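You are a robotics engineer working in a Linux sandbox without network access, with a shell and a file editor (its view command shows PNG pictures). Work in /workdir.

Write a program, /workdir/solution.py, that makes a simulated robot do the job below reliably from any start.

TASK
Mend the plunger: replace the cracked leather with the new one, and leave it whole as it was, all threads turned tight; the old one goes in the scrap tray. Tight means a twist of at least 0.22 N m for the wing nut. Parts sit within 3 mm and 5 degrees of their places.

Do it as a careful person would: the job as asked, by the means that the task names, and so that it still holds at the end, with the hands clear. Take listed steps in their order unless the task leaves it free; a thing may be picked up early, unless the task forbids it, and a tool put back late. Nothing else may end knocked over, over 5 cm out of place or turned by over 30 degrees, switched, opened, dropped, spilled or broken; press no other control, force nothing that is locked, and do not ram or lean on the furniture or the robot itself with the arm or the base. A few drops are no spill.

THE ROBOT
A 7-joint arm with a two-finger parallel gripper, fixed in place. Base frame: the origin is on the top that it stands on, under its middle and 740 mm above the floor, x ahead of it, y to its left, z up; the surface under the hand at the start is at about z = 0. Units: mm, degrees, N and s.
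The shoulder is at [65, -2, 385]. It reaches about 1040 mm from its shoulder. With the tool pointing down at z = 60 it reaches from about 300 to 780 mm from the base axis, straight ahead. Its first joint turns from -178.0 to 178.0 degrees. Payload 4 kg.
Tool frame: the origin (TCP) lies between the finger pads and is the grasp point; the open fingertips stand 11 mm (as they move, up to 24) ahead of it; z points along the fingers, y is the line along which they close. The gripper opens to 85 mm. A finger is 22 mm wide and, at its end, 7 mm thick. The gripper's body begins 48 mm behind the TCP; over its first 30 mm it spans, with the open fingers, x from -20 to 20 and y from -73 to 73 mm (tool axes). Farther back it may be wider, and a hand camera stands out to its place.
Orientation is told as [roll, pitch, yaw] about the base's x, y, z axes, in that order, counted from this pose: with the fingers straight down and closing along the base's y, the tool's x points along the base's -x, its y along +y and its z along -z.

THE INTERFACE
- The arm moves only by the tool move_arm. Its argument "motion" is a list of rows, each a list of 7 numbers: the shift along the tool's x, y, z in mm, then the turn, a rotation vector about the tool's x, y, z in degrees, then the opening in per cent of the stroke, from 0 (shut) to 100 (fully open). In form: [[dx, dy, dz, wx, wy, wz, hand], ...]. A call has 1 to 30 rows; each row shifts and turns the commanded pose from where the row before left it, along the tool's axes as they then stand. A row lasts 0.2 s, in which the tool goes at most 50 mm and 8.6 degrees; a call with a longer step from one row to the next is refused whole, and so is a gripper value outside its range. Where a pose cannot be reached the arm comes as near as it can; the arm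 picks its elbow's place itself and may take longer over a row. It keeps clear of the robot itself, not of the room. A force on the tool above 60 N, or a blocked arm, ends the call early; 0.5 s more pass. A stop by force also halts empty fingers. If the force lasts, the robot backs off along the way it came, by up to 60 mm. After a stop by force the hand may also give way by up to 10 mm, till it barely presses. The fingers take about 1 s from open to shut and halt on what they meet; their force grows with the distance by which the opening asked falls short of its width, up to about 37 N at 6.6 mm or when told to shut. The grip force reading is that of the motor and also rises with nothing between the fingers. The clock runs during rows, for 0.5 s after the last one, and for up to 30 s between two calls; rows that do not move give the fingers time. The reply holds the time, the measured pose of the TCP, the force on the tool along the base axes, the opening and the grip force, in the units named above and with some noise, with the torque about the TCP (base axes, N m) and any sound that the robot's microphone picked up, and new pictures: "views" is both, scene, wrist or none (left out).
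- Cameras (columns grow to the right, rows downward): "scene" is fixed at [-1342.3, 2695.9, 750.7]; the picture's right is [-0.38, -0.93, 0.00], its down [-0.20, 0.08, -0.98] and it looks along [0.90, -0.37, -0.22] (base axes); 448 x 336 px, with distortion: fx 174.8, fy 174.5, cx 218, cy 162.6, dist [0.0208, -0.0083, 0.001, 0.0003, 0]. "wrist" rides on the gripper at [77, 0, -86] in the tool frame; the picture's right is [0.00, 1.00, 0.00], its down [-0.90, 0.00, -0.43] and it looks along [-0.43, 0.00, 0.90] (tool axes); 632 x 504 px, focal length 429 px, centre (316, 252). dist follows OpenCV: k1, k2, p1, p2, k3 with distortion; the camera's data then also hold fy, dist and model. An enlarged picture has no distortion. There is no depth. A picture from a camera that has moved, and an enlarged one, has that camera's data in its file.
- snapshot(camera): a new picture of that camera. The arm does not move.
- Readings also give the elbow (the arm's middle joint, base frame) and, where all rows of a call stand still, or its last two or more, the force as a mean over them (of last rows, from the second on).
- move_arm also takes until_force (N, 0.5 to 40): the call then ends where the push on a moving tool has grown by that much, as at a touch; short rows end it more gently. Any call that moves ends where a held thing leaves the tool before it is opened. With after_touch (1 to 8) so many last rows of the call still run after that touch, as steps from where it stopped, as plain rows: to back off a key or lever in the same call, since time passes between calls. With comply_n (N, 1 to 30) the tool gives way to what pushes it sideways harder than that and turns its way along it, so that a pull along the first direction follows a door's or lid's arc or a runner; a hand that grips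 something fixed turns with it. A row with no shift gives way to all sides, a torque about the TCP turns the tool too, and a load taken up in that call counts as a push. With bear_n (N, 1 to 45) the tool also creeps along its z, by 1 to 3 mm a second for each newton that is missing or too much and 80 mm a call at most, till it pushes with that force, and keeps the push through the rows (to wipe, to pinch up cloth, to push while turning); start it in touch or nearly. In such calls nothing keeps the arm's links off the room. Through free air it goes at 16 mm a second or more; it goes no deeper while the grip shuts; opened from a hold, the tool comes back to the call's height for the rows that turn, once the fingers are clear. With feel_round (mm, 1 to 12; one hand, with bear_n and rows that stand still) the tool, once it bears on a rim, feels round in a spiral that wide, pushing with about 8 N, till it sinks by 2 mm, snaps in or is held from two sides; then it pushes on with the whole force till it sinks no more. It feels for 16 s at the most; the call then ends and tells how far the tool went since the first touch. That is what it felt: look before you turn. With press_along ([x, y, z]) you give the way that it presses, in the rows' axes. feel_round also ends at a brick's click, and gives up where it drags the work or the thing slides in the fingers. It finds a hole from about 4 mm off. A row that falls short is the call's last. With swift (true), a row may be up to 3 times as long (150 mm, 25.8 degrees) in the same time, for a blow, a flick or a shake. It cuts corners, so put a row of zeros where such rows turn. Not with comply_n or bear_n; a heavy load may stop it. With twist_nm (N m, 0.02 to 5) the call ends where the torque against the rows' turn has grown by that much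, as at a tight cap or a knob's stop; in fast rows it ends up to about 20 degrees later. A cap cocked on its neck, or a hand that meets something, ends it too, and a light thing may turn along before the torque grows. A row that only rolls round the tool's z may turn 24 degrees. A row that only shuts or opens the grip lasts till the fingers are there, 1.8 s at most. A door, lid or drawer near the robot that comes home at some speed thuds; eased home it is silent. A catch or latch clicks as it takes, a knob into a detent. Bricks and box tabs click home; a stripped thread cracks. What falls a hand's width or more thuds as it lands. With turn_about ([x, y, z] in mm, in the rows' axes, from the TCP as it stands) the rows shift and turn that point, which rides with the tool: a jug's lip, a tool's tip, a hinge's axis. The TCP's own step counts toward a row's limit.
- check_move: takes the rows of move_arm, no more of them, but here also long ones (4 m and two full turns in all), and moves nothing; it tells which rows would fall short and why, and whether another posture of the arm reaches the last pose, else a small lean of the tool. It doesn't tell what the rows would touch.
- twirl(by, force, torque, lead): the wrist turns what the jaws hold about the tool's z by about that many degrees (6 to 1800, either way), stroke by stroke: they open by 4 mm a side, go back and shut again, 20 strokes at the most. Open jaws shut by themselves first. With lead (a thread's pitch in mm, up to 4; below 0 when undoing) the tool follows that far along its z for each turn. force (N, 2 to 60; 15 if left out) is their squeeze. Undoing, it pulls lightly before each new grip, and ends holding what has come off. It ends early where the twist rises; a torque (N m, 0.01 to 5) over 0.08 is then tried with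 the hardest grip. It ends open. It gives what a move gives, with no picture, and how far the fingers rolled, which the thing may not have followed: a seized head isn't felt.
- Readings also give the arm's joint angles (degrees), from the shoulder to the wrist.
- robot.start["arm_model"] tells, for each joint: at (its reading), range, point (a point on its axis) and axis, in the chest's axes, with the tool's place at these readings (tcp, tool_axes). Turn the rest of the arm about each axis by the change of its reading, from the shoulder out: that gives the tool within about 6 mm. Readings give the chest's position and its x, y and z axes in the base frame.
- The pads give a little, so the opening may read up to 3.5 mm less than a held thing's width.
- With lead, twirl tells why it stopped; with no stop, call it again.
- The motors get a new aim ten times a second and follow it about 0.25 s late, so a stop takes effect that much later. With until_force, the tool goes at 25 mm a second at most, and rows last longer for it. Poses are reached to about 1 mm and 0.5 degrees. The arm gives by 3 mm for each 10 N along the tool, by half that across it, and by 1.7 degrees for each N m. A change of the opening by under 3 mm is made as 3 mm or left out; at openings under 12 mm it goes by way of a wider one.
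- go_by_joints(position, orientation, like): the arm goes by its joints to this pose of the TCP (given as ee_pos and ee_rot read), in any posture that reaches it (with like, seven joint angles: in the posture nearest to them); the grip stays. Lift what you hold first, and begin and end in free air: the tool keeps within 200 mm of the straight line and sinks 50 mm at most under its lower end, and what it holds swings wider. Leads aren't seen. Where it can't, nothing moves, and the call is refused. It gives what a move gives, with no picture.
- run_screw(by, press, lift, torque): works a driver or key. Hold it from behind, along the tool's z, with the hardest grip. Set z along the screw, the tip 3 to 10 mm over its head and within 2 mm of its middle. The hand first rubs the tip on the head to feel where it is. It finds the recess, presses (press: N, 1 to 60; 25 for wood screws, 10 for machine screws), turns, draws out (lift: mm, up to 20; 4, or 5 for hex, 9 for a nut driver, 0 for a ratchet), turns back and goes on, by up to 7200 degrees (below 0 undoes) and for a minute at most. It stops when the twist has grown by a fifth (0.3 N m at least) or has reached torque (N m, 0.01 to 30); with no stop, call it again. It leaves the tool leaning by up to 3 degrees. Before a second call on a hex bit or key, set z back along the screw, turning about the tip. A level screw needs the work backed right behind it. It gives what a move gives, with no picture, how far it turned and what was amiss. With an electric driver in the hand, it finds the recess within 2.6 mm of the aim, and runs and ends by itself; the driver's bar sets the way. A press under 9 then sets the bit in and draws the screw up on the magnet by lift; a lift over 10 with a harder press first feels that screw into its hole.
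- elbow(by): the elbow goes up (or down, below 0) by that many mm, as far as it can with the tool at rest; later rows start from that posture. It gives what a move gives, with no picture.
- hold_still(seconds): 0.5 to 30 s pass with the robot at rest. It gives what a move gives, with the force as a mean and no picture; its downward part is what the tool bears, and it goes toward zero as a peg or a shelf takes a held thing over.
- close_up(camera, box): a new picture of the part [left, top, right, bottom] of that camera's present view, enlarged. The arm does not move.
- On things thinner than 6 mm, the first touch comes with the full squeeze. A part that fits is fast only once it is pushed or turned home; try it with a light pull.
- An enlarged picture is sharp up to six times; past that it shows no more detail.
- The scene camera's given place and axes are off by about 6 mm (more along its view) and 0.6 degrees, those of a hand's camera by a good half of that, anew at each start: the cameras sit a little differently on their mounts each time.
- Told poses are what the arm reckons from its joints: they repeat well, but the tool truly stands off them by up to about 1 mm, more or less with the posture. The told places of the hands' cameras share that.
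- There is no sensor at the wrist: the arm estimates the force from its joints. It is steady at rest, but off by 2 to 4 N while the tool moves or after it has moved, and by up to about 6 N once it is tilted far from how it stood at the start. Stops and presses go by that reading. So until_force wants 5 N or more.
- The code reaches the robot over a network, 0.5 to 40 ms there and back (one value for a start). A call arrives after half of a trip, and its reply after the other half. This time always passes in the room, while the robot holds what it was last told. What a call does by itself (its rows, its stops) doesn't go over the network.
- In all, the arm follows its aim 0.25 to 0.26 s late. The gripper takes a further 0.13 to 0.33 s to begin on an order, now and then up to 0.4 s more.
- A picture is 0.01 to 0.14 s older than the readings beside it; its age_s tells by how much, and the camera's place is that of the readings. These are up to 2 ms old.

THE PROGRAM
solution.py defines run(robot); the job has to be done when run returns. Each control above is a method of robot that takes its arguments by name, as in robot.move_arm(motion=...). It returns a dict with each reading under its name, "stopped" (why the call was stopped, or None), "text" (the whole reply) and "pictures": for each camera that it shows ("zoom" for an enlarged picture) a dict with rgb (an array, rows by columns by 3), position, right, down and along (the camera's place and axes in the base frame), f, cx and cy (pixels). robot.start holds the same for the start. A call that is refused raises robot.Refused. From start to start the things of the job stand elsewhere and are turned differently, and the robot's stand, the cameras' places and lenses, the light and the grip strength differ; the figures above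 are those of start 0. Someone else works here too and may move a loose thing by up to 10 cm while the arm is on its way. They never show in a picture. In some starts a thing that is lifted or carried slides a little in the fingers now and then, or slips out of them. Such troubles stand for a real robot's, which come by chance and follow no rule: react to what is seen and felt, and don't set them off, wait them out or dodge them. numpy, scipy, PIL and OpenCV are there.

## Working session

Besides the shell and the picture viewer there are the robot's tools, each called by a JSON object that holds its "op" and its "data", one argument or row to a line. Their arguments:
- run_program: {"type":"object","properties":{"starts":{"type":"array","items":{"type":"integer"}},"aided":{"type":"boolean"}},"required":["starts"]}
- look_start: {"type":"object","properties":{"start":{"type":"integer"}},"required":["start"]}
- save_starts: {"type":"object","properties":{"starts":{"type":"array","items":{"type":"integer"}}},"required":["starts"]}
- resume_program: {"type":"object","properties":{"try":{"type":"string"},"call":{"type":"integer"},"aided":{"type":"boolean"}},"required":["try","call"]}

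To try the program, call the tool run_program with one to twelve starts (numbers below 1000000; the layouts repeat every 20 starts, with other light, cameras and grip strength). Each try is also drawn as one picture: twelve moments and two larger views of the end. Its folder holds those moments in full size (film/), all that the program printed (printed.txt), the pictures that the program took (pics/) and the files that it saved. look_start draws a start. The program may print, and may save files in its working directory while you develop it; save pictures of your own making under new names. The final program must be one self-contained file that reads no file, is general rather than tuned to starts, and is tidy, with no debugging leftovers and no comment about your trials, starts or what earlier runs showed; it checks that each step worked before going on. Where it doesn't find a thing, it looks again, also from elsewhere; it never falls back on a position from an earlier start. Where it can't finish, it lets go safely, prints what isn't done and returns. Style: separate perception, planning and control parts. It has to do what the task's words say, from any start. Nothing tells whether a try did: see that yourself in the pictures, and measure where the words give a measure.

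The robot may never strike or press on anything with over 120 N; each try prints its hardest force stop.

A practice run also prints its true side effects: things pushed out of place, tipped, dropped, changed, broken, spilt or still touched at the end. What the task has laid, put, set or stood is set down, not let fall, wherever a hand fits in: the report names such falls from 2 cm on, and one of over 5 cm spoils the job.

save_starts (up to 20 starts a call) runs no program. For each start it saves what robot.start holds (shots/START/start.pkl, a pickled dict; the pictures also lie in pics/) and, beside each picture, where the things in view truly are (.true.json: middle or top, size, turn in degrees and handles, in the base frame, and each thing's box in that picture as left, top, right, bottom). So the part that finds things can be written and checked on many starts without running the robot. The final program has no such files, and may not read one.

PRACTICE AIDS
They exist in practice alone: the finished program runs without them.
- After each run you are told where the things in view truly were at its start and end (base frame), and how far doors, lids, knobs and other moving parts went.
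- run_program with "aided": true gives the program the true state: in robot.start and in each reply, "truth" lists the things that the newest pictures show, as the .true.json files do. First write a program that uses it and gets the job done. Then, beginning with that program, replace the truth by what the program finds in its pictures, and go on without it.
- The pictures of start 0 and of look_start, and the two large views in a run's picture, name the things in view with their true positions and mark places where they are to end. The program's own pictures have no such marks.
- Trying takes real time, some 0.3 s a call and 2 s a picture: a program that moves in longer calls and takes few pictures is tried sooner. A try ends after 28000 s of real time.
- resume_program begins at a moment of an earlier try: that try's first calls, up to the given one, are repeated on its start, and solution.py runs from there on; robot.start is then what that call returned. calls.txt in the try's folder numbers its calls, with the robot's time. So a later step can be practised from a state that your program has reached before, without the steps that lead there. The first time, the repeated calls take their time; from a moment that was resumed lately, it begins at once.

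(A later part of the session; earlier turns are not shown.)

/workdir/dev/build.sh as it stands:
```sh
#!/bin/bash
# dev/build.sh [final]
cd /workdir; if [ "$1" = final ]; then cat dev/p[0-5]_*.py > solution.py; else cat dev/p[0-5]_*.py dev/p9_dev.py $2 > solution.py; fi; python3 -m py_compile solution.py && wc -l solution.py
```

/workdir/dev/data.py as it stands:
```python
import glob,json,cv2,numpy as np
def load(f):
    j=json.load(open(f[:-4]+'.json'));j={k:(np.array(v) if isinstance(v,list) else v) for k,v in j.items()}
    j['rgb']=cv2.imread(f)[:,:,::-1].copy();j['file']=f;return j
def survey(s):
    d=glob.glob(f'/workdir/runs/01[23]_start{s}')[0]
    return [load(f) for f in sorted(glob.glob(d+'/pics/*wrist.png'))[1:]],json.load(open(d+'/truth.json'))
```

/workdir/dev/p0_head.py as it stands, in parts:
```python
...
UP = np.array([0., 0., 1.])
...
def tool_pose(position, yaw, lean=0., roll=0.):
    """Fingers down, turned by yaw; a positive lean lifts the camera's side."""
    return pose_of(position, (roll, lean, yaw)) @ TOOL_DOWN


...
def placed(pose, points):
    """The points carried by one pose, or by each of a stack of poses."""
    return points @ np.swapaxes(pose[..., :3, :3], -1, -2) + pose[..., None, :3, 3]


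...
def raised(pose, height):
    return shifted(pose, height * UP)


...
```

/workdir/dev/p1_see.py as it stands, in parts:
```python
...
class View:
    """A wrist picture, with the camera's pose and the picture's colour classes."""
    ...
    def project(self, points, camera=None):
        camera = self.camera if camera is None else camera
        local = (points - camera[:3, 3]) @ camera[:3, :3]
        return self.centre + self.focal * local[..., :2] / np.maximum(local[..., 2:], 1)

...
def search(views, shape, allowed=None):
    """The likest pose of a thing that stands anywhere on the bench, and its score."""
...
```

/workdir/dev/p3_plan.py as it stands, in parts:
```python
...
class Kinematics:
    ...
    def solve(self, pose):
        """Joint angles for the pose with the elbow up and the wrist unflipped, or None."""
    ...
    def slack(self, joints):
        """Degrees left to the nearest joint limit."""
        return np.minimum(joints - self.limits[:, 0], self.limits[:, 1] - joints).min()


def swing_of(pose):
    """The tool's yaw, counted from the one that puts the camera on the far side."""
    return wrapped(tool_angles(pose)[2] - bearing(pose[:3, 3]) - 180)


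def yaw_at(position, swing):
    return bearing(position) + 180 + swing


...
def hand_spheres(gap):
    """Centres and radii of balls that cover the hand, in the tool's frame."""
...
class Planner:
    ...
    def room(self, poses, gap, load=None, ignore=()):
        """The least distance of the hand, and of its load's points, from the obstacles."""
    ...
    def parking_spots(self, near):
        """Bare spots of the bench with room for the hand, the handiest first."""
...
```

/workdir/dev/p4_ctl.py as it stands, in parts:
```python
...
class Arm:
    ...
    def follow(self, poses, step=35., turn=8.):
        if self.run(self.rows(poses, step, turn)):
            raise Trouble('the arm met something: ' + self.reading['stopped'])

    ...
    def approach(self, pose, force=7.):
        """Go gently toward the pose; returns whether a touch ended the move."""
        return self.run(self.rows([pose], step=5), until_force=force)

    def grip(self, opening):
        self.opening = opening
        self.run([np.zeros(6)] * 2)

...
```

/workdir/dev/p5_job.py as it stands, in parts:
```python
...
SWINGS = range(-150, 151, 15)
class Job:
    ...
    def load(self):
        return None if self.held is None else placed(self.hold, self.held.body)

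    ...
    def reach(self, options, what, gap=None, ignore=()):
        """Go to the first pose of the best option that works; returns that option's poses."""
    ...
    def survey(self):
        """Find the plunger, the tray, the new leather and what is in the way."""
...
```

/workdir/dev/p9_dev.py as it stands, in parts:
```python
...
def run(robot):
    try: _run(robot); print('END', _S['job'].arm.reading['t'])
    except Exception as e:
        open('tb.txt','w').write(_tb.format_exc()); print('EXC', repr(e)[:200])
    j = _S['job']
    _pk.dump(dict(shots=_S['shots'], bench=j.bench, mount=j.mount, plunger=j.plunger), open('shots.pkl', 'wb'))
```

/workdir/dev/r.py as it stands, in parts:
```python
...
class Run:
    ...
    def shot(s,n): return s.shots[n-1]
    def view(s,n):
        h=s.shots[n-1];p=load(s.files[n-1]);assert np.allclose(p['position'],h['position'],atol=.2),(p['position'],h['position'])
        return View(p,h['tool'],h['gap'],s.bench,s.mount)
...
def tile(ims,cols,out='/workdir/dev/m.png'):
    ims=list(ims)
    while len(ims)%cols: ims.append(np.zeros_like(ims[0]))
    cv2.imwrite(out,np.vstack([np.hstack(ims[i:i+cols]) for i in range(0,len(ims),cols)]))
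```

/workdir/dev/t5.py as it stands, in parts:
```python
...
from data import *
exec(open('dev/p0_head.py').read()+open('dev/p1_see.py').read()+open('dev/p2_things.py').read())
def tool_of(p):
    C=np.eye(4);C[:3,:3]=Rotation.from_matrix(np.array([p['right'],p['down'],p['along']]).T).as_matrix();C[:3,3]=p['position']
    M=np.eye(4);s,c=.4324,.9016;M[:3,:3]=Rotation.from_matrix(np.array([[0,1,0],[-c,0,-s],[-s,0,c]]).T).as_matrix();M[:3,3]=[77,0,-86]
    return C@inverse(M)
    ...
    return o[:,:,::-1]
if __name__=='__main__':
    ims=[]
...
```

{"op": "run_program", "data": {
  "starts": [10,11,12,13,14,15,16,17],
  "aided": true
}}

```text
start 10: the program ran to its end; ended at 207 s after 137 calls; force stops 0; side effects: none; picture: runs/020_start10/film.png
truly, at the start (base frame, mm): new leather middle [489.0, -81.0, 10.0], turned -125.0 degrees; brass ring middle [550.0, 70.0, 93.0], turned 0.0 degrees; valve cage middle [550.0, 70.0, 125.0], turned 0.0 degrees; wing nut middle [550.0, 70.0, 155.0], turned 0.0 degrees; cracked leather middle [550.0, 70.0, 85.0], turned 0.0 degrees; scrap tin top [790.0, 70.0, 4.0], turned 0.0 degrees; leaflet middle [363.0, 347.0, 133.0], turned -18.0 degrees
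truly, at the end (base frame, mm): new leather middle [489.0, -81.0, 10.0], turned -125.0 degrees; brass ring middle [550.0, 70.0, 93.0], turned 0.0 degrees; valve cage middle [550.0, 70.0, 125.0], turned 0.0 degrees; wing nut middle [542.0, -116.0, 10.0], turned 128.0 degrees; cracked leather middle [550.0, 70.0, 85.0], turned 0.0 degrees; scrap tin top [790.0, 70.0, 4.0], turned 0.0 degrees; scrap tray middle [790.0, 70.0, 13.0], turned 0.0 degrees
END 206.7

start 11: the program ran to its end; ended at 204 s after 138 calls; force stops 0; side effects: none; picture: runs/020_start11/film.png
truly, at the start (base frame, mm): new leather middle [501.0, 29.0, 10.0], turned -113.0 degrees; brass ring middle [622.0, 155.0, 93.0], turned 45.0 degrees; valve cage middle [622.0, 155.0, 125.0], turned 45.0 degrees; wing nut middle [622.0, 155.0, 155.0], turned 45.0 degrees; cracked leather middle [622.0, 155.0, 85.0], turned 45.0 degrees; scrap tin top [792.0, 325.0, 4.0], turned 45.0 degrees; leaflet middle [449.0, 311.0, 133.0], turned 38.0 degrees
truly, at the end (base frame, mm): new leather middle [501.0, 29.0, 10.0], turned -113.0 degrees; brass ring middle [622.0, 155.0, 93.0], turned 45.0 degrees; valve cage middle [622.0, 155.0, 125.0], turned 45.0 degrees; wing nut middle [704.0, 134.0, 11.0], turned 133.0 degrees; cracked leather middle [622.0, 155.0, 85.0], turned 45.0 degrees; scrap tin top [792.0, 325.0, 4.0], turned 45.0 degrees; press block middle [622.0, -127.0, 11.0], turned 33.0 degrees; scrap tray middle [792.0, 325.0, 13.0], turned 45.0 degrees; leaflet middle [449.0, 311.0, 133.0], turned 38.0 degrees
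END 204.2

start 12: the program ran to its end; ended at 366 s after 265 calls; force stops 0; side effects: plunger cup old was dropped, not set down; picture: runs/020_start12/film.png
truly, at the start (base frame, mm): new leather middle [217.0, 615.0, 10.0], turned -26.0 degrees; brass ring middle [269.0, 438.0, 93.0], turned 45.0 degrees; valve cage middle [269.0, 438.0, 125.0], turned 45.0 degrees; wing nut middle [269.0, 438.0, 155.0], turned 45.0 degrees; cracked leather middle [269.0, 438.0, 85.0], turned 45.0 degrees; scrap tin top [439.0, 608.0, 4.0], turned 45.0 degrees; leaflet middle [-48.0, 491.0, 133.0], turned 38.0 degrees
truly, at the end (base frame, mm): new leather middle [213.0, 304.0, 10.0], turned -23.0 degrees; brass ring middle [140.0, 416.0, 14.0], turned 73.0 degrees; valve cage middle [330.0, 309.0, 18.0], turned 26.0 degrees; wing nut middle [384.0, 385.0, 11.0], turned -137.0 degrees; scrap tin top [439.0, 608.0, 4.0], turned 45.0 degrees; press block middle [269.0, 156.0, 11.0], turned 33.0 degrees; leaflet middle [-48.0, 491.0, 133.0], turned 38.0 degrees; scrap tray middle [439.0, 608.0, 13.0], turned 45.0 degrees
END 366.1

start 13: the program ran to its end; ended at 211 s after 135 calls; force stops 0; side effects: none; picture: runs/020_start13/film.png
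truly, at the start (base frame, mm): new leather middle [700.0, 280.0, 10.0], turned -5.0 degrees; scrap tin top [260.0, 280.0, 4.0], turned 180.0 degrees; leaflet middle [450.0, -38.0, 133.0], turned 161.0 degrees
truly, at the end (base frame, mm): brass ring middle [500.0, 280.0, 93.0], turned 180.0 degrees; valve cage middle [500.0, 280.0, 125.0], turned 180.0 degrees; wing nut middle [501.0, 407.0, 12.0], turned -135.0 degrees; cracked leather middle [500.0, 280.0, 85.0], turned 180.0 degrees; scrap tin top [260.0, 280.0, 4.0], turned 180.0 degrees; scrap tray middle [260.0, 280.0, 13.0], turned 180.0 degrees
END 211.2

start 14: the program ran to its end; ended at 311 s after 224 calls; force stops 0; side effects: none; picture: runs/020_start14/film.png
truly, at the start (base frame, mm): new leather middle [650.0, -163.0, 10.0], turned 95.0 degrees; brass ring middle [481.0, 57.0, 93.0], turned 135.0 degrees; valve cage middle [481.0, 57.0, 125.0], turned 135.0 degrees; wing nut middle [481.0, 57.0, 155.0], turned 135.0 degrees; cracked leather middle [481.0, 57.0, 85.0], turned 135.0 degrees; scrap tin top [311.0, 226.0, 4.0], turned 135.0 degrees; scrap tray middle [311.0, 226.0, 13.0], turned 135.0 degrees
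truly, at the end (base frame, mm): brass ring middle [629.0, -84.0, 23.0], turned 53.0 degrees; valve cage middle [602.0, 187.0, 18.0], turned 144.0 degrees; wing nut middle [670.0, 172.0, 12.0], turned -165.0 degrees; cracked leather middle [491.0, 192.0, 10.0], turned -156.0 degrees; scrap tin top [311.0, 226.0, 4.0], turned 135.0 degrees; scrap tray middle [311.0, 226.0, 13.0], turned 135.0 degrees; press block middle [764.0, 57.0, 11.0], turned 123.0 degrees
EXC Dropped('stopped in row 8: the held thing left the tool; the commanded pose is now the measured one')

start 15: the program ran to its end; ended at 346 s after 255 calls; force stops 0; side effects: none; picture: runs/020_start15/film.png
truly, at the start (base frame, mm): brass ring middle [550.0, 380.0, 93.0], turned 180.0 degrees; valve cage middle [550.0, 380.0, 125.0], turned 180.0 degrees; cracked leather middle [550.0, 380.0, 85.0], turned 180.0 degrees; leaflet middle [659.0, 139.0, 133.0], turned -175.0 degrees
truly, at the end (base frame, mm): new leather middle [404.0, 405.0, 10.0], turned -165.0 degrees; brass ring middle [343.0, 559.0, 14.0], turned -160.0 degrees; valve cage middle [448.0, 508.0, 18.0], turned -163.0 degrees; cracked leather middle [387.0, 314.0, 23.0], turned 140.0 degrees; scrap tin top [310.0, 380.0, 4.0], turned 180.0 degrees; scrap tray middle [310.0, 380.0, 13.0], turned 180.0 degrees; leaflet middle [659.0, 139.0, 133.0], turned -175.0 degrees
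END 345.6

start 16: the program ran to its end; ended at 201 s after 140 calls; force stops 0; side effects: none; picture: runs/020_start16/film.png
truly, at the start (base frame, mm): new leather middle [411.0, 437.0, 10.0], turned 127.0 degrees; brass ring middle [400.0, 280.0, 93.0], turned 180.0 degrees; valve cage middle [400.0, 280.0, 125.0], turned 180.0 degrees; wing nut middle [400.0, 280.0, 155.0], turned 180.0 degrees; cracked leather middle [400.0, 280.0, 85.0], turned 180.0 degrees; scrap tin top [160.0, 280.0, 4.0], turned 180.0 degrees; leaflet middle [471.0, -11.0, 133.0], turned 168.0 degrees
truly, at the end (base frame, mm): new leather middle [411.0, 437.0, 10.0], turned 127.0 degrees; brass ring middle [400.0, 280.0, 93.0], turned 180.0 degrees; valve cage middle [400.0, 280.0, 125.0], turned 180.0 degrees; wing nut middle [523.0, 268.0, 12.0], turned -157.0 degrees; cracked leather middle [400.0, 280.0, 85.0], turned 180.0 degrees; scrap tin top [160.0, 280.0, 4.0], turned 180.0 degrees; leaflet middle [471.0, -11.0, 133.0], turned 168.0 degrees; scrap tray middle [160.0, 280.0, 13.0], turned 180.0 degrees
END 201.2

start 17: the program ran to its end; ended at 354 s after 268 calls; force stops 0; side effects: plunger cup old was dropped, not set down; picture: runs/020_start17/film.png
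truly, at the start (base frame, mm): new leather middle [642.0, 369.0, 10.0], turned -117.0 degrees; brass ring middle [500.0, 380.0, 93.0], turned 180.0 degrees; valve cage middle [500.0, 380.0, 125.0], turned 180.0 degrees; wing nut middle [500.0, 380.0, 155.0], turned 180.0 degrees; cracked leather middle [500.0, 380.0, 85.0], turned 180.0 degrees; scrap tin top [260.0, 380.0, 4.0], turned 180.0 degrees; scrap tray middle [260.0, 380.0, 13.0], turned 180.0 degrees
truly, at the end (base frame, mm): new leather middle [331.0, 286.0, 10.0], turned 140.0 degrees; brass ring middle [440.0, 631.0, 14.0], turned 152.0 degrees; valve cage middle [519.0, 524.0, 18.0], turned -170.0 degrees; cracked leather middle [368.0, 464.0, 10.0], turned -173.0 degrees; scrap tin top [260.0, 380.0, 4.0], turned 180.0 degrees; scrap tray middle [260.0, 380.0, 13.0], turned 180.0 degrees
END 354.2
```

```bash
cd /workdir/runs; for s in 10 11 12 13 14 15 16 17; do echo == $s; grep -h "FELL\|LOST\|slipped\|held thing\|VIEW" 020_start$s/log.txt | grep -v '!!' | sed "s/'name': '[a-z ]*', //; s/'size': \[[^]]*\], //" | cut -c1-200 | awk '/VIEW/{printf " v%s",$NF; next}{printf "\n%s",$0}'; echo; done; tail -8 020_start10/log.txt | cut -c1-220;  tail -8 020_start13/log.txt | cut -c1-220
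```

```text
== 10

 206.7     ~ heard: thud | stopped in row 16: the held thing left the tool; the commanded pose is now the measured one
 206.7 slipped
== 11

 204.2     ~ heard: thud | stopped in row 12: the held thing left the tool; the commanded pose is now the measured one
 204.2 slipped
== 12

 210.2 FELL wing nut {'centre': [384.0, 385.0, 11.0], 'yaw': -137.0, 'tilt': 90, 'foot_top_z': [-3.0, 24.0]} from [360. 340.   0.] lean 19.298227688083625 shot 27 v28 v29 v30
 241.4 FELL valve cage {'centre': [330.0, 309.0, 18.0], 'yaw': 26.0, 'tilt': 0, 'foot_top_z': [0.0, 36.0]} from [310. 300.   0.] lean 43.060760682627986 shot 32 v33 v34 v35
 276.6 FELL brass ring {'centre': [140.0, 416.0, 14.0], 'yaw': 73.0, 'tilt': 0, 'foot_top_z': [0.0, 28.0]} from [150. 350.   0.] lean 19.609801901527536 shot 37 v38 v39 v40
 313.3 FELL cracked leather {'centre': [447.0, 415.0, 10.0], 'yaw': 59.0, 'tilt': 0, 'foot_top_z': [0.0, 19.0]} from [470. 450.   0.] lean -76.24855435005676 shot 42 v43 v44 v45
 357.7 FELL new leather {'centre': [213.0, 304.0, 10.0], 'yaw': -23.0, 'tilt': 0, 'foot_top_z': [0.0, 19.0]} from [180. 340.   0.] lean -72.12070903014408 shot 49 v50 v51 v52
== 13

 211.2     ~ heard: thud | stopped in row 13: the held thing left the tool; the commanded pose is now the measured one
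 211.2 slipped
== 14

 225.6 FELL wing nut {'centre': [670.0, 172.0, 12.0], 'yaw': -165.0, 'tilt': 180, 'foot_top_z': [0.0, 24.0]} from [580. 150.   0.] lean 43.486563436297786 shot 29 v30 v31 v32
 255.9 FELL valve cage {'centre': [602.0, 187.0, 18.0], 'yaw': 144.0, 'tilt': 0, 'foot_top_z': [0.0, 36.0]} from [560. 170.   0.] lean 37.52876807325813 shot 34 v35 v36 v37
 286.9 FELL brass ring {'centre': [629.0, -84.0, 23.0], 'yaw': 53.0, 'tilt': 90, 'foot_top_z': [-6.0, 51.0]} from [590. -60.   0.] lean 21.969581692316332 shot 39 v40 v41 v42
 311.1     ~ heard: thud | stopped in row 8: the held thing left the tool; the commanded pose is now the measured one
== 15

 208.7 FELL wing nut {'centre': [510.0, 661.0, 11.0], 'yaw': 24.0, 'tilt': 90, 'foot_top_z': [-6.0, 27.0]} from [440. 500.   0.] lean 35.817919203028005 shot 26 v27
 236.1 FELL valve cage {'centre': [448.0, 508.0, 18.0], 'yaw': -163.0, 'tilt': 0, 'foot_top_z': [0.0, 36.0]} from [440. 500.   0.] lean 43.90429660148683 shot 29 v30 v31 v32
 270.6 FELL brass ring {'centre': [343.0, 559.0, 14.0], 'yaw': -160.0, 'tilt': 0, 'foot_top_z': [0.0, 28.0]} from [340. 520.   0.] lean 21.94773612201848 shot 34 v35 v36 v37
 304.5 FELL cracked leather {'centre': [387.0, 314.0, 23.0], 'yaw': 140.0, 'tilt': 35, 'foot_top_z': [-5.0, 51.0]} from [420. 320.   0.] lean -78.1596675766765 shot 39 v40 v41 v42
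 337.6 FELL new leather {'centre': [404.0, 405.0, 10.0], 'yaw': -165.0, 'tilt': 0, 'foot_top_z': [0.0, 19.0]} from [430. 430.   0.] lean -60.83258097967757 shot 46 v47 v48 v49
== 16

 201.2     ~ heard: thud | stopped in row 12: the held thing left the tool; the commanded pose is now the measured one
 201.2 slipped
== 17

 216.1 FELL wing nut {'centre': [587.0, 629.0, 12.0], 'yaw': -39.0, 'tilt': 0, 'foot_top_z': [0.0, 24.0]} from [500. 510.   0.] lean 17.590422379829477 shot 26 v27
 243.1 FELL valve cage {'centre': [519.0, 524.0, 18.0], 'yaw': -170.0, 'tilt': 0, 'foot_top_z': [0.0, 36.0]} from [500. 510.   0.] lean 30.022673804875566 shot 29 v30 v31 v32
 274.9 FELL brass ring {'centre': [440.0, 631.0, 14.0], 'yaw': 152.0, 'tilt': 180, 'foot_top_z': [0.0, 28.0]} from [410. 510.   0.] lean 43.94996453691072 shot 34 v35 v36 v37
 308.9 FELL cracked leather {'centre': [368.0, 464.0, 10.0], 'yaw': -173.0, 'tilt': 0, 'foot_top_z': [0.0, 19.0]} from [410. 510.   0.] lean -56.371258728107215 shot 39 v40 v41 v42
 344.5 FELL new leather {'centre': [331.0, 286.0, 10.0], 'yaw': 140.0, 'tilt': 0, 'foot_top_z': [0.0, 19.0]} from [380. 260.   0.] lean -63.996869951929554 shot 47 v48 v49 v50
 201.6   = part_in_hand #25 wing nut (P([ 1.07 -0.68 25.58] tilt 179.8 yaw -180), 0.88) slide [0.4, 1.3, -0.7, -0.3] world P([547.46  69.78 157.61] tilt 0.2 yaw -83) TRUE [548.0, 70.0] z0 157.0 yaw 97.0 tilt 1 0.0s
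 201.6   > lift_off_stud
 202.8     = part_in_hand #26 wing nut (P([ 1.18 -0.54 25.48] tilt 179.8 yaw -180), 0.85) slide [0.1, 1.4, -0.5, -0.4] world P([547.92  70.96 180.31] tilt 0.3 yaw -83) TRUE [548.0, 71.0] z0 179.0 yaw 97.0 tilt 1 0.0s
 202.8 > reach . x
 206.7     ~ heard: thud | stopped in row 16: the held thing left the tool; the commanded pose is now the measured one
 206.7     !! travel Dropped('stopped in row 16: the held thing left the tool; the commanded pose is now the measured one')
 206.7   !! reach Dropped('stopped in row 16: the held thing left the tool; the commanded pose is now the measured one')
 206.7 slipped
 206.8   = part_in_hand #25 wing nut (P([-1.    0.32 25.  ] tilt 179.1 yaw -180), 0.87) slide [0.6, -1.1, 0.3, -0.8] world P([502.4  279.   159.19] tilt 1.1 yaw -61) TRUE [502.0, 279.0] z0 158.0 yaw -61.0 tilt 1 0.0s
 206.8   > lift_off_stud
 208.0     = part_in_hand #26 wing nut (P([-1.44  0.34 25.43] tilt 179.1 yaw -180), 0.87) slide [0.5, -1.6, 0.3, -0.4] world P([501.83 278.82 179.86] tilt 1.1 yaw -61) TRUE [501.0, 279.0] z0 178.0 yaw -61.0 tilt 1 0.0s
 208.0 > reach . x
 211.2     ~ heard: thud | stopped in row 13: the held thing left the tool; the commanded pose is now the measured one
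 211.2     !! travel Dropped('stopped in row 13: the held thing left the tool; the commanded pose is now the measured one')
 211.2   !! reach Dropped('stopped in row 13: the held thing left the tool; the commanded pose is now the measured one')
 211.2 slipped
```

```bash
cd /workdir/dev; cat > u5.py <<'EOF'
from r import *
def crop(v,c,half=40,out=400,label=''):
    u=v.project(np.array(c,float));k=out/(2*half*v.focal/np.linalg.norm(v.camera[:3,3]-c))
    im=cv2.warpAffine(np.ascontiguousarray(v._rgb[:,:,::-1]),np.array([[k,0,out/2-k*u[0]],[0,k,out/2-k*u[1]]]),(out,out),flags=cv2.INTER_CUBIC)
    im=(255*(im/255.)**.7).astype(np.uint8);cv2.putText(im,str(label),(4,16),0,.5,(0,255,255),1);return im
if __name__=='__main__':
  ims=[]
  for s,name,ns in ((12,'wing nut',(28,29,30)),(14,'wing nut',(30,31,32)),(14,'brass ring',(40,41,42)),(17,'brass ring',(35,36,37)),(12,'brass ring',(38,)),(15,'cracked leather',(40,41)),(14,'valve cage',(37,))):
    R=Run(f'020_start{s}')
    for n in ns:
        t=R.shot(n)['truth'][name];ims.append(crop(R.view(n),t['centre'],45 if 'leather' in name else 36,300,f"{s} {n} tilt {t['tilt']}"))
  tile(ims,6)
EOF
python3 u5.py
```

```text
(no output)
```

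View /workdir/dev/m.png

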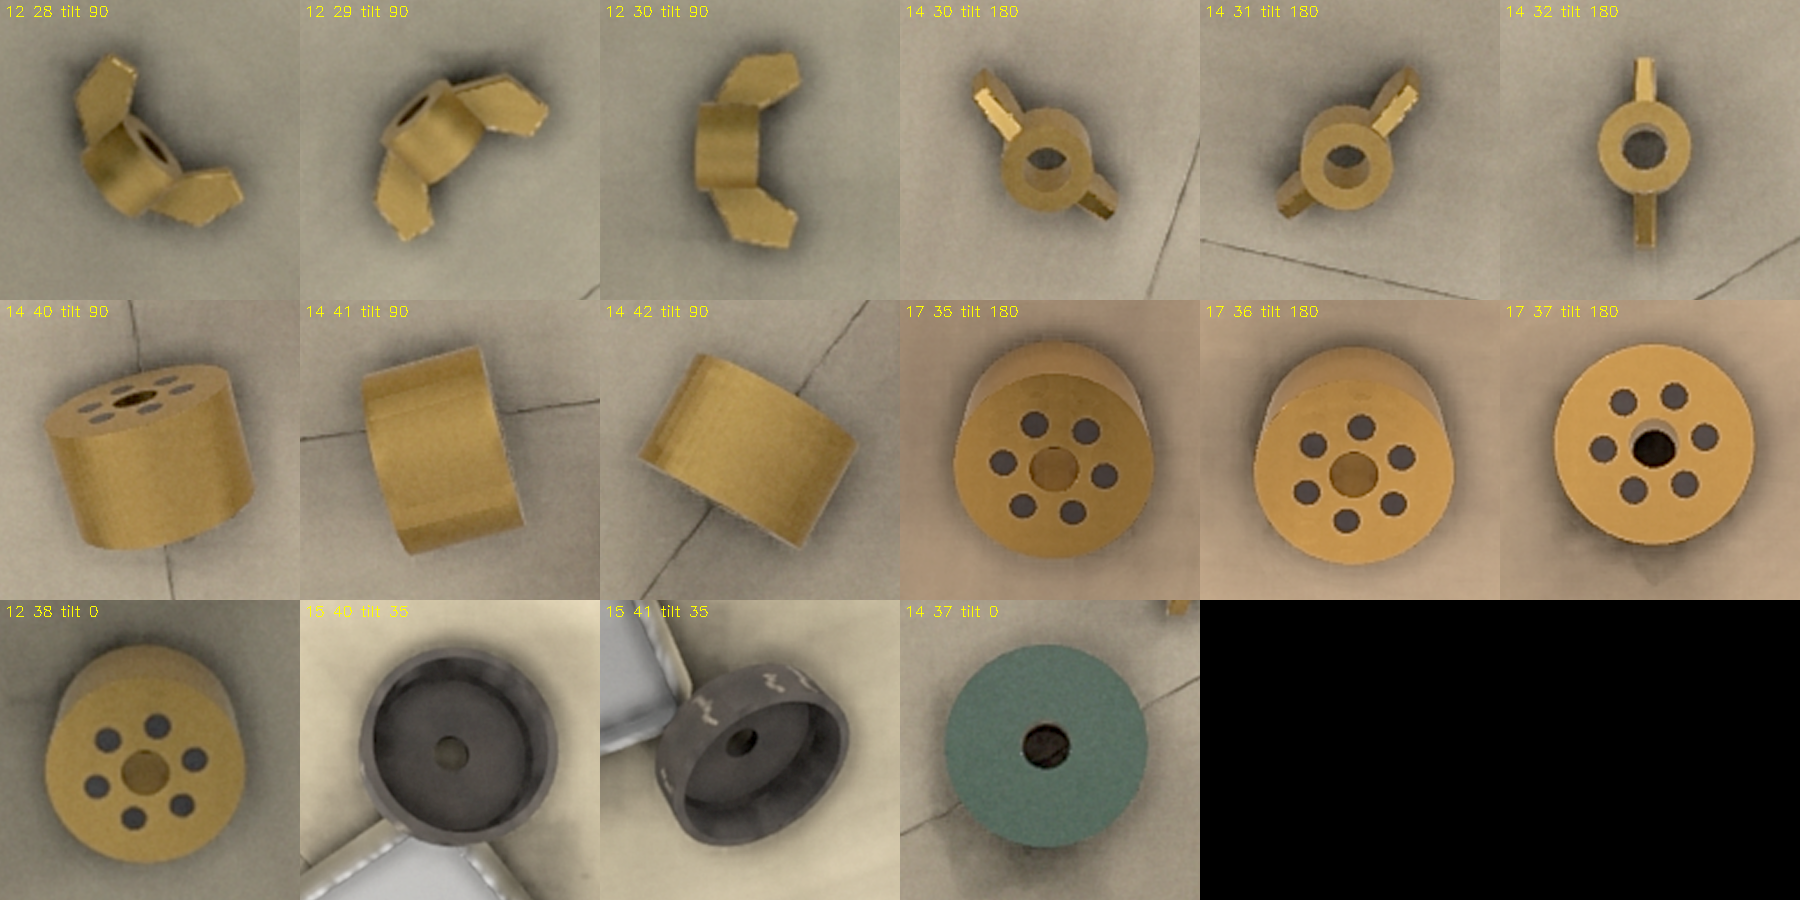

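```bash
cd /workdir/dev; cat > u6.py <<'EOF'
from u5 import *
import t5
R=Run('017_start2');ims=[]
for f in ('311','322'):
    p=load(f'../runs/018_start2/pics/{f}_wrist.png');v=View(p,t5.tool_of(p),21,R.bench,R.mount);ims.append(crop(v,(684,-66,23),36,500))
for n in (52,):
    t=R.shot(n)['truth']['valve cage'];ims.append(crop(R.view(n),t['centre'],36,500))
R=Run('020_start12');ims.append(crop(R.view(30),R.shot(30)['truth']['wing nut']['centre'],30,500))
tile(ims,4)
EOF
cd ..; python3 - <<'EOF'
import re
s=open('dev/t5.py').read()
s=s.replace("open('dev/p","open('/workdir/dev/p")
open('dev/t5.py','w').write(s)
EOF
cd dev; python3 u6.py
```

```text
(no output)
```

View /workdir/dev/m.png

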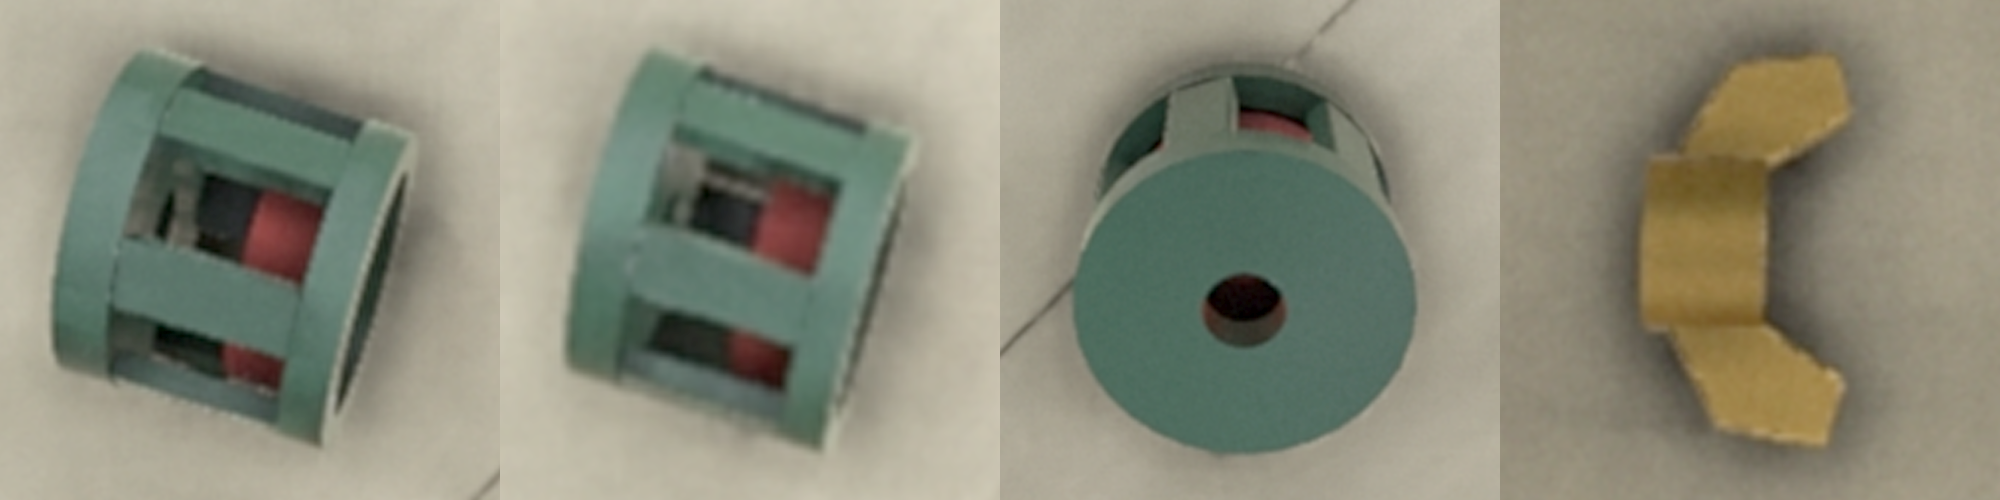

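```bash
cd /workdir/runs; grep "travel\|jump\|raise_elbow\|> pick_up\|> slide_on\|> park\|> scrap\|> take_off\|> find" 017_start8/log.txt | head -48 | sed -E 's/travel P\(.*\)  -> /travel /; s/F\[.*J/J/' | cut -c1-150; for s in 0 1 2 3 4 5 6 7 8 9; do echo $s $(grep -c "> find " 017_start$s/log.txt) $(grep -c "jump" 017_start$s/log.txt) $(grep -c "press_down" 017_start$s/log.txt); done
```

```text
  10.1     jump P([191.02 524.81 528.95] tilt 154.0 yaw 70) [77.78 12.66 -0.   75.2   3.71 66.4  -8.48]  -> True [190.8, 524.7, 528.7] [0.3, 25.9, -10
  25.2     travel True [623.3, 82.2, 298.7] [0.4, 19.9, -172.2] J[26, 29, 26, 95, -20, 40, 16]
 192.4 > park
 200.0       raise_elbow  -> None [709.8, -19.8, 95.7] [0.3, -0.4, 163.6] J[-4, 65, -5, 55, 5, 60, -17]
 200.0     travel True [709.8, -19.8, 95.7] [0.3, -0.4, 163.6] J[-4, 65, -5, 55, 5, 60, -17]
 206.8 > take_off_stud valve cage
 209.2     travel True [622.9, 84.1, 205.1] [-0.2, -0.1, -172.3] J[3, 46, -10, 75, 8, 59, -7]
 218.1 > park
 221.0     travel True [660.6, -101.0, 101.1] [0.0, -0.3, -172.5] J[-14, 60, -10, 68, 11, 53, 10]
 227.4 > take_off_stud brass ring
 230.2     travel True [623.0, 84.2, 205.0] [-0.1, 0.1, -172.4] J[3, 46, -10, 76, 8, 59, -6]
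 240.7 > park
 244.3     travel True [420.0, -119.6, 107.5] [-0.1, -0.2, -172.3] J[-24, 40, -7, 119, 12, 22, 15]
 250.3 > take_off_stud cracked leather
 253.8     travel True [619.2, 83.1, 204.6] [-0.3, 37.8, -172.5] J[8, 34, 0, 120, -2, -12, 2]
 265.3 > scrap
 265.3   > find_tray
 267.2         travel True [638.0, 194.8, 171.0] [-0.2, 38.5, -162.9] J[19, 42, 0, 112, -4, -13, 2]
 272.9       raise_elbow  -> None [793.8, 256.4, 84.4] [0.1, 37.9, 138.0] J[37, 81, 16, 32, 24, 61, -88]
 272.9     travel True [793.8, 256.4, 84.4] [0.1, 37.9, 138.0] J[37, 81, 16, 32, 24, 61, -88]
 279.6 > pick_up new leather
 284.4     travel True [557.3, -88.9, 94.2] [-0.1, 37.9, 141.1] J[40, 64, 52, 126, 32, -25, -92]
 293.6 > slide_on 75
 296.7     travel True [619.3, 83.6, 204.4] [-0.5, 38.2, -172.5] J[40, 42, 46, 121, 61, -30, -72]
 309.6 > pick_up brass ring
 313.4     travel True [419.9, -119.8, 94.1] [0.0, 0.2, -172.3] J[12, 49, 45, 121, 118, -37, -95]
 313.4   > find brass ring [ 419.76 -120.14    0.  ]
 315.2         travel True [462.2, -133.0, 218.9] [0.2, 4.9, 164.0] J[24, 40, 66, 113, 131, -53, -131]
 317.0     travel True [450.4, -60.7, 94.3] [0.0, 0.0, -172.6] J[22, 51, 47, 118, 119, -40, -107]
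 325.7 > slide_on 79
 330.4     travel True [622.8, 83.8, 215.4] [0.0, 0.2, -172.4] J[36, 55, 58, 77, 133, -73, -149]
 340.9 > pick_up valve cage
 343.7     jump P([515.29  69.83 450.  ] tilt 180.0 yaw 8) [ 8.56 20.45  0.   73.13 -0.   86.42 -0.84]  -> False [516.4, 70.0, 450.0] [0.0, 0.0, -172.
 349.4       raise_elbow  -> None [659.6, -100.8, 94.3] [-0.1, -0.1, -172.4] J[-5, 60, 10, 69, 169, -52, -156]
 349.4     travel True [659.6, -100.8, 94.3] [-0.1, -0.1, -172.4] J[-5, 60, 10, 69, 169, -52, -156]
 356.4 > slide_on 107
 359.6     travel True [622.7, 84.1, 207.8] [0.1, -0.4, -172.4] J[30, 51, 42, 76, 146, -66, -157]
 368.4 > pick_up wing nut
 371.1     jump P([515.24  70.17 450.  ] tilt 180.0 yaw 8) [ 8.61 20.45  0.   73.13 -0.   86.42 -0.84]  -> False [515.7, 69.9, 450.7] [-0.4, 0.0, -172
 376.0       raise_elbow  -> None [710.3, -21.4, 95.1] [0.3, -0.1, 163.5] J[13, 68, 38, 57, 142, -66, -175]
 376.0     travel True [710.3, -21.4, 95.1] [0.3, -0.1, 163.5] J[13, 68, 38, 57, 142, -66, -175]
 384.4 > slide_on 152.00
 389.4     travel True [621.4, 83.8, 203.1] [-0.3, -0.2, -81.9] J[24, 48, 28, 77, 157, -62, -74]
0 0 1 2
1 0 1 0
2 0 2 3
3 0 1 1
4 0 1 1
5 0 1 3
6 0 1 4
7 1 1 4
8 1 3 1
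9 0 1 3
```

```bash
cd /workdir
grep -n " 34[01]\.[0-9] s" runs/017_start8/calls.txt | head -5
cat > dev/x3.py <<'EOF'

def _run(robot):
    job = Job(robot); arm = job.arm; K = job.kinematics
    print(robot.start['arm_model']['range'])
    job.survey()
    spots = job.planner.parking_spots(np.array([560., 0, 0]))
    print(spots[:3])
    arm.grip(45)
    for lean in (45, 68, 75, 82, -40, -47, -54):
        opts = []
        for spot in spots[:400:25]:
            for s in SWINGS:
                low = tool_pose(spot + 10 * UP, yaw_at(spot, s), lean)
                j = K.solve(low) if job.planner.room([low], 45, ignore=('clutter',)) > 40 else None
                if j is not None and j[5] > 20: opts.append(([raised(low, 70), low], -job.planner.room([low], 45) - K.slack(j)))
        try: _, low = job.reach(opts, 'x', ignore=('clutter',))
        except Trouble as e: print(lean, len(opts), e); continue
        arm.run([np.zeros(6)] * 3)
        hit = arm.approach(raised(low, -6), force=6)
        c, r = hand_spheres(45); z = placed(arm.pose, c)[:, 2] - r
        print(lean, 'swing %.0f' % swing_of(low), hit, arm.reading['ee_pos'], 'model lowest %.1f' % z.min(), c[z.argmin()], arm.reading['joint angles'], arm.reading['ft_force'], arm.reading['moment'])
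        arm.follow([raised(arm.pose, 120)])
EOF
dev/build.sh dev dev/x3.py
```

```text
256:256 340.9 s move_arm
1404 solution.py
```

{"op": "run_program", "data": {
  "starts": [0],
  "aided": true
}}

```text
start 0: the program ran to its end; ended at 102 s after 65 calls; force stops 0; side effects: none; picture: runs/021_start0/film.png
truly, at the start (base frame, mm): new leather middle [731.0, 336.0, 10.0], turned -98.0 degrees; brass ring middle [550.0, 380.0, 93.0], turned 180.0 degrees; valve cage middle [550.0, 380.0, 125.0], turned -180.0 degrees; wing nut middle [550.0, 380.0, 155.0], turned -180.0 degrees; cracked leather middle [550.0, 380.0, 85.0], turned 180.0 degrees; scrap tin top [310.0, 380.0, 4.0], turned 180.0 degrees; scrap tray middle [310.0, 380.0, 13.0], turned 180.0 degrees
truly, at the end (base frame, mm): new leather middle [731.0, 336.0, 10.0], turned -98.0 degrees; brass ring middle [550.0, 380.0, 93.0], turned 180.0 degrees; valve cage middle [550.0, 380.0, 125.0], turned -180.0 degrees; wing nut middle [550.0, 380.0, 155.0], turned -180.0 degrees; cracked leather middle [550.0, 380.0, 85.0], turned 180.0 degrees; scrap tray middle [310.0, 380.0, 13.0], turned 180.0 degrees; press block middle [750.0, 580.0, 11.0], turned 168.0 degrees
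[[-175.0, 175.0], [-126.0, 126.0], [-175.0, 175.0], [2.0, 145.0], [-175.0, 175.0], [-117.0, 117.0], [-175.0, 175.0]]
[[530. -80.   0.]
 [540. -80.   0.]
 [520. -80.   0.]]
45 swing -75 True [340.5, 569.9, 22.3] model lowest 1.1 [ -7.  -26.5  17.3] [87.4, 79.0, 9.1, 56.8, 40.9, 61.4, -126.2] [-0.1, 0.9, 1.3] [-0.09, 0.37, -0.14]
68 swing -75 True [341.1, 570.8, 17.4] model lowest 0.4 [ -7.  -26.5  17.3] [90.9, 95.2, 4.9, 37.5, 58.7, 84.3, -133.7] [-1.0, 1.1, 1.2] [-0.28, 0.08, 0.01]
75 swing -75 True [329.7, 560.4, 28.4] model lowest 8.7 [   0.    0. -115.] [93.8, 97.1, 7.4, 38.0, 60.0, 88.0, -136.1] [1.0, 1.9, 2.2] [-0.08, 0.36, -0.24]
82 swing -60 True [490.5, 520.3, 39.4] model lowest 5.8 [   0.    0. -115.] [83.4, 97.0, 16.1, 47.0, 68.2, 76.0, -141.0] [0.3, 2.5, 2.3] [-0.1, 0.36, -0.36]
-40 swing 105 True [339.4, 571.0, 23.4] model lowest 1.6 [ 7.  26.5 17.3] [104.6, 88.4, 61.3, 59.5, 151.4, -56.5, -87.3] [0.5, 1.0, 1.2] [-0.24, 0.22, -0.07]
-47 swing 105 True [340.5, 569.7, 22.5] model lowest 1.5 [ 7.  26.5 17.3] [107.4, 93.3, 66.3, 57.1, 152.3, -59.2, -91.5] [-0.3, 1.5, 0.5] [-0.19, 0.06, -0.15]
-54 swing 105 True [340.4, 570.5, 21.4] model lowest -12.4 [  85.  -15. -105.] [107.9, 96.2, 65.3, 52.7, 160.5, -62.2, -99.7] [-1.1, 2.0, 1.7] [-0.09, 0.01, -0.12]
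END 102.3
```

```bash
cd /workdir/runs; cat > ../dev/ins.py <<'EOF'
import sys,re,glob
for d in sorted(glob.glob('/workdir/runs/'+sys.argv[1])):
    out=[];on=False
    for l in open(d+'/log.txt'):
        if '> slide_on' in l: on=True;out.append('\n  ')
        elif '> let_go' in l or '> screw_down' in l or '!!' in l: on=False
        if not on: continue
        m=re.search(r'part_in_hand #\d+ (\w+ \w+).*world P\(\[(.*?)\].*z0 ([-\d.]+).*tilt (\d+)',l)
        if m: out.append((m[1][:5]+' ' if out[-1]=='\n  ' else '')+'z%d/t%s '%(float(m[3]),m[4]))
        if 'press_down' in l: out.append(('feel' if 'feel_round' in l else 'twist')+'@%s '%l.split()[0])
    print(d.split('/')[-1],''.join(out).replace('\n  ',' | '))
EOF
python3 ../dev/ins.py '017_*'; grep -h -B3 -A3 "> find " 017_start7/log.txt 017_start8/log.txt | cut -c1-200;  grep -h "~" 017_*/log.txt | sed -E 's/^ *[0-9.]+ +~ //; s/[0-9.]+/N/g' | sort | uniq -c | sort -rn | cut -c1-260
```

```text
017_start0  | new l z177/t0 z154/t2 feel@321.9 z75/t1  | brass z177/t0 z138/t1 twist@352.3 z79/t0  | valve z177/t0 z110/t0  | wing  z177/t0 z152/t0 
017_start1 
017_start2  | new l z176/t0 z139/t1 twist@304.7 z94/t1 feel@327.4 z75/t0  | brass z176/t0 z139/t0 twist@361.8 z79/t0  | 
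017_start3  | new l z178/t0 z139/t0 twist@307.7 z75/t0  | brass z176/t0 z79/t0  | valve z177/t0 z107/t0  | wing  z176/t0 z152/t0 
017_start4  | new l z178/t0 z144/t2 twist@298.3 z74/t4  | brass z176/t0 z79/t0  | valve z175/t0 z109/t0  | wing  z176/t1 z152/t0 
017_start5  | new l z175/t2 z154/t2 feel@309.0 z138/t1 feel@321.0 z75/t1  | brass z176/t0 z139/t1 twist@348.5 z79/t0  | 
017_start6  | new l z177/t0 z139/t1 twist@337.3 z140/t5 feel@348.2 z75/t1  | brass z176/t0 z139/t1 twist@376.7 z79/t0  | valve z177/t0 z133/t0 twist@405.6 z110/t0  | wing  z176/t0 z152/t0 
017_start7  | new l z177/t0 z138/t0 twist@317.6 z75/t0  | brass z176/t0 z139/t0 twist@346.3 z139/t0 feel@363.9 z79/t0  | valve z176/t0 z133/t0 twist@391.7 z110/t0  | wing  z175/t0 z152/t0 
017_start8  | new l z179/t0 z139/t1 twist@304.1 z75/t0  | brass z177/t0 z79/t0  | valve z177/t1 z107/t0  | wing  z178/t1 z152/t0 
017_start9  | new l z177/t0 z139/t1 twist@300.5 z140/t2 feel@312.0 z75/t0  | brass z176/t0 z79/t0  | valve z176/t0 z110/t0 twist@365.4 z110/t0  | wing  z176/t0 z152/t0 
 294.7       ~ stops so far: 1
 294.7     travel P([628.16 349.95  95.  ] tilt 142.0 yaw 29)  -> True [628.3, 350.2, 95.3] [-0.1, 38.1, -150.9] F[-1.5, -1.0, -0.8] Mz 0.07 gap 81.8/0 J[19, 58, -21, 100, -45, -21, 53]
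 294.7   = settle_part #40 new leather (P([630.78 351.41  -1.19] tilt 0.0 yaw 0), 0.00)  TRUE [566.0, 426.0] z0 0.0 yaw 123.0 tilt 0 0.0s
 294.7   > find new leather [630.78 351.41  -1.19]
 294.7     > look_at [630.78 351.41  -0.  ] 330
 294.7       > reach . a viewpoint
 296.4           ~ stops so far: 1
--
 309.6   > reach . the brass ring 68.00
 313.4     travel P([ 419.76 -120.14   95.  ] tilt 180.0 yaw 8)  -> True [419.9, -119.8, 94.1] [0.0, 0.2, -172.3] F[0.9, -0.5, 0.1] Mz -0.24 gap 67.2/0 J[12, 49, 45, 121, 118, -37, -95]
 313.4   = settle_part #44 brass ring (P([ 419.76 -120.14    0.  ] tilt 0.0 yaw 45), 0.00)  TRUE [451.0, -61.0] z0 0.0 yaw 46.0 tilt 0 0.0s
 313.4   > find brass ring [ 419.76 -120.14    0.  ]
 313.4     > look_at [ 419.76 -120.14    0.  ] 330
 313.4       > reach . a viewpoint
 315.2         travel P([ 461.73 -132.16  217.71] tilt 175.0 yaw -16)  -> True [462.2, -133.0, 218.9] [0.2, 4.9, 164.0] F[1.4, -0.8, -0.3] Mz -0.18 gap 67.2/0 J[24, 40, 66, 113, 131, -53, -131]
    154 stops so far: N
    103 out of reach, approached as far as the arm can: row N (row N: joint N at its end (N is at the shoulder); short by N mm and N degrees)
     83 stopped in row N: the force on the tool changed by as much as was asked; the commanded pose now lies on the row's line, as far along as the tool got
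      9              ~^^^^^^^^^^^^^^^
      8 stopped in row N: the torque grew by the amount asked; the commanded pose is now the measured one
      7 stops so far: N | stopped in row N: the force on the tool changed by as much as was asked; the commanded pose now lies on the row's line, as far along as the tool got
      4     ~~~~^^
      4          ~~~~^^^^^^^
      3 stopped in row N: the held thing left the tool; the commanded pose is now the measured one
      3        ~~~~~~~~^^^^^^^^^^^^^^^^^^^^^^^^^^^^^^
      3                 ~~~~~^^^^^^^^^^^^^^^^^
      2     ~~~~~~~~~~~~~~~^^^^^^^
      2        ~~~~~~~~~~~^^^^^^^^^^
      2                ~~~~~~~~~~^^^^^^^^^^^^^^^^^^^^^^^^^^^^^^^^^^^^^^^^^^^^^^^^
      2                         ~~~~~~~~~~~~~^^^^^^^^^^^
      1 the tool went since the first touch: [N, N, -N] | stopped in row N: it sank and bears again, or is held from two sides; the commanded pose is now the measured one
      1 the tool went since the first touch: [N, -N, -N] | stops so far: N | stopped in row N: it sank and bears again, or is held from two sides; the commanded pose is now the measured one
      1 the tool went since the first touch: [N, -N, -N] | stopped in row N: it sank and bears again, or is held from two sides; the commanded pose is now the measured one
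      1 the tool went since the first touch: [N, -N, -N]
      1 the tool went since the first touch: [-N, N, -N] | stopped in row N: it sank and bears again, or is held from two sides; the commanded pose is now the measured one
      1 the tool went since the first touch: [-N, -N, -N] | stopped in row N: it sank and bears again, or is held from two sides; the commanded pose is now the measured one
      1 the tool went since the first touch: [-N, -N, -N]
      1 stops so far: N | stopped in row N: the torque grew by the amount asked; the commanded pose is now the measured one
      1 stops so far: N | stopped in row N: the arm was blocked (arm near the robot's body); the commanded pose is now the measured one
      1     ~~~~~~~~~~~~~~~^^^^^^^^^^^^^^^^^^^^^^^^^^^^^^^^^^^^^^^^^
      1            ~~~~~~~~~~~~~~~~~~^^
      1                                            ~~~~~~~~~~~~~~~~^^
      1                                                  ~~~~~~~~~~~~~~~~~~~^^
```

```bash
cd /workdir/runs; grep -h -B4 -A4 "arm was blocked" 017_*/log.txt 020_*/log.txt | cut -c1-230; grep -l "arm was blocked" */log.txt; grep -c "out of reach" 017_*/log.txt 020_*/log.txt | tr '\n' ' '; python3 - <<'EOF'
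import pickle,numpy as np
s=pickle.load(open('/workdir/shots/0/start.pkl','rb'));m=s['arm_model']
for p,a,t in zip(m['point'],m['axis'],m['at']): print(p,a,t)
print(m['tcp'])
EOF
```

```text
 266.6 > scrap
 266.6   > find_tray
 266.6     > look_at [208.21 379.06   0.  ] 330
 266.6       > reach . a viewpoint
 269.6           ~ stops so far: 1 | stopped in row 10: the arm was blocked (arm near the robot's body); the commanded pose is now the measured one
 269.6           !! travel Trouble("the arm met something: stopped in row 10: the arm was blocked (arm near the robot's body); the commanded pose is now the measured one")
 269.6         !! reach Trouble("the arm met something: stopped in row 10: the arm was blocked (arm near the robot's body); the commanded pose is now the measured one")
 269.6       !! look_at Trouble("the arm met something: stopped in row 10: the arm was blocked (arm near the robot's body); the commanded pose is now the measured one")
 269.6     > look_at [208.21 379.06   0.  ] 520
 269.6       > reach . a viewpoint
 271.8           ~ stops so far: 1
 271.8         travel P([187.99 342.25 426.9 ] tilt 175.0 yaw 61)  -> True [188.4, 341.9, 427.6] [0.0, 4.9, -119.0] F[-0.4, -1.6, 0.1] Mz -0.1 gap 53.3/16 J[91, 4, 23, 99, -1, 73, -7]
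017_start7/log.txt
017_start0/log.txt:0 017_start1/log.txt:0 017_start2/log.txt:0 017_start3/log.txt:0 017_start4/log.txt:0 017_start5/log.txt:0 017_start6/log.txt:0 017_start7/log.txt:0 017_start8/log.txt:103 017_start9/log.txt:0 020_start10/log.txt:0 020_start11/log.txt:0 020_start12/log.txt:2 020_start13/log.txt:0 020_start14/log.txt:0 020_start15/log.txt:0 020_start16/log.txt:0 020_start17/log.txt:0 [60.0, 0.0, -128.3] [0.0, 0.0, 1.0] 72.71
[65.1, -1.6, 0.0] [-0.9548, 0.2971, 0.0] 16.86
[89.4, 54.8, 201.4] [-0.0862, -0.277, -0.957] -3.86
[101.3, 114.5, 402.8] [-0.9718, 0.235, 0.0195] 87.08
[141.7, 312.9, 352.9] [-0.2236, -0.9446, 0.2403] 1.21
[165.2, 413.0, 327.4] [-0.9732, 0.2301, -0.0009] 76.13
[165.2, 412.9, 160.0] [-0.0008, 0.0007, 1.0] 103.25
[165.3, 412.8, 17.9]
```

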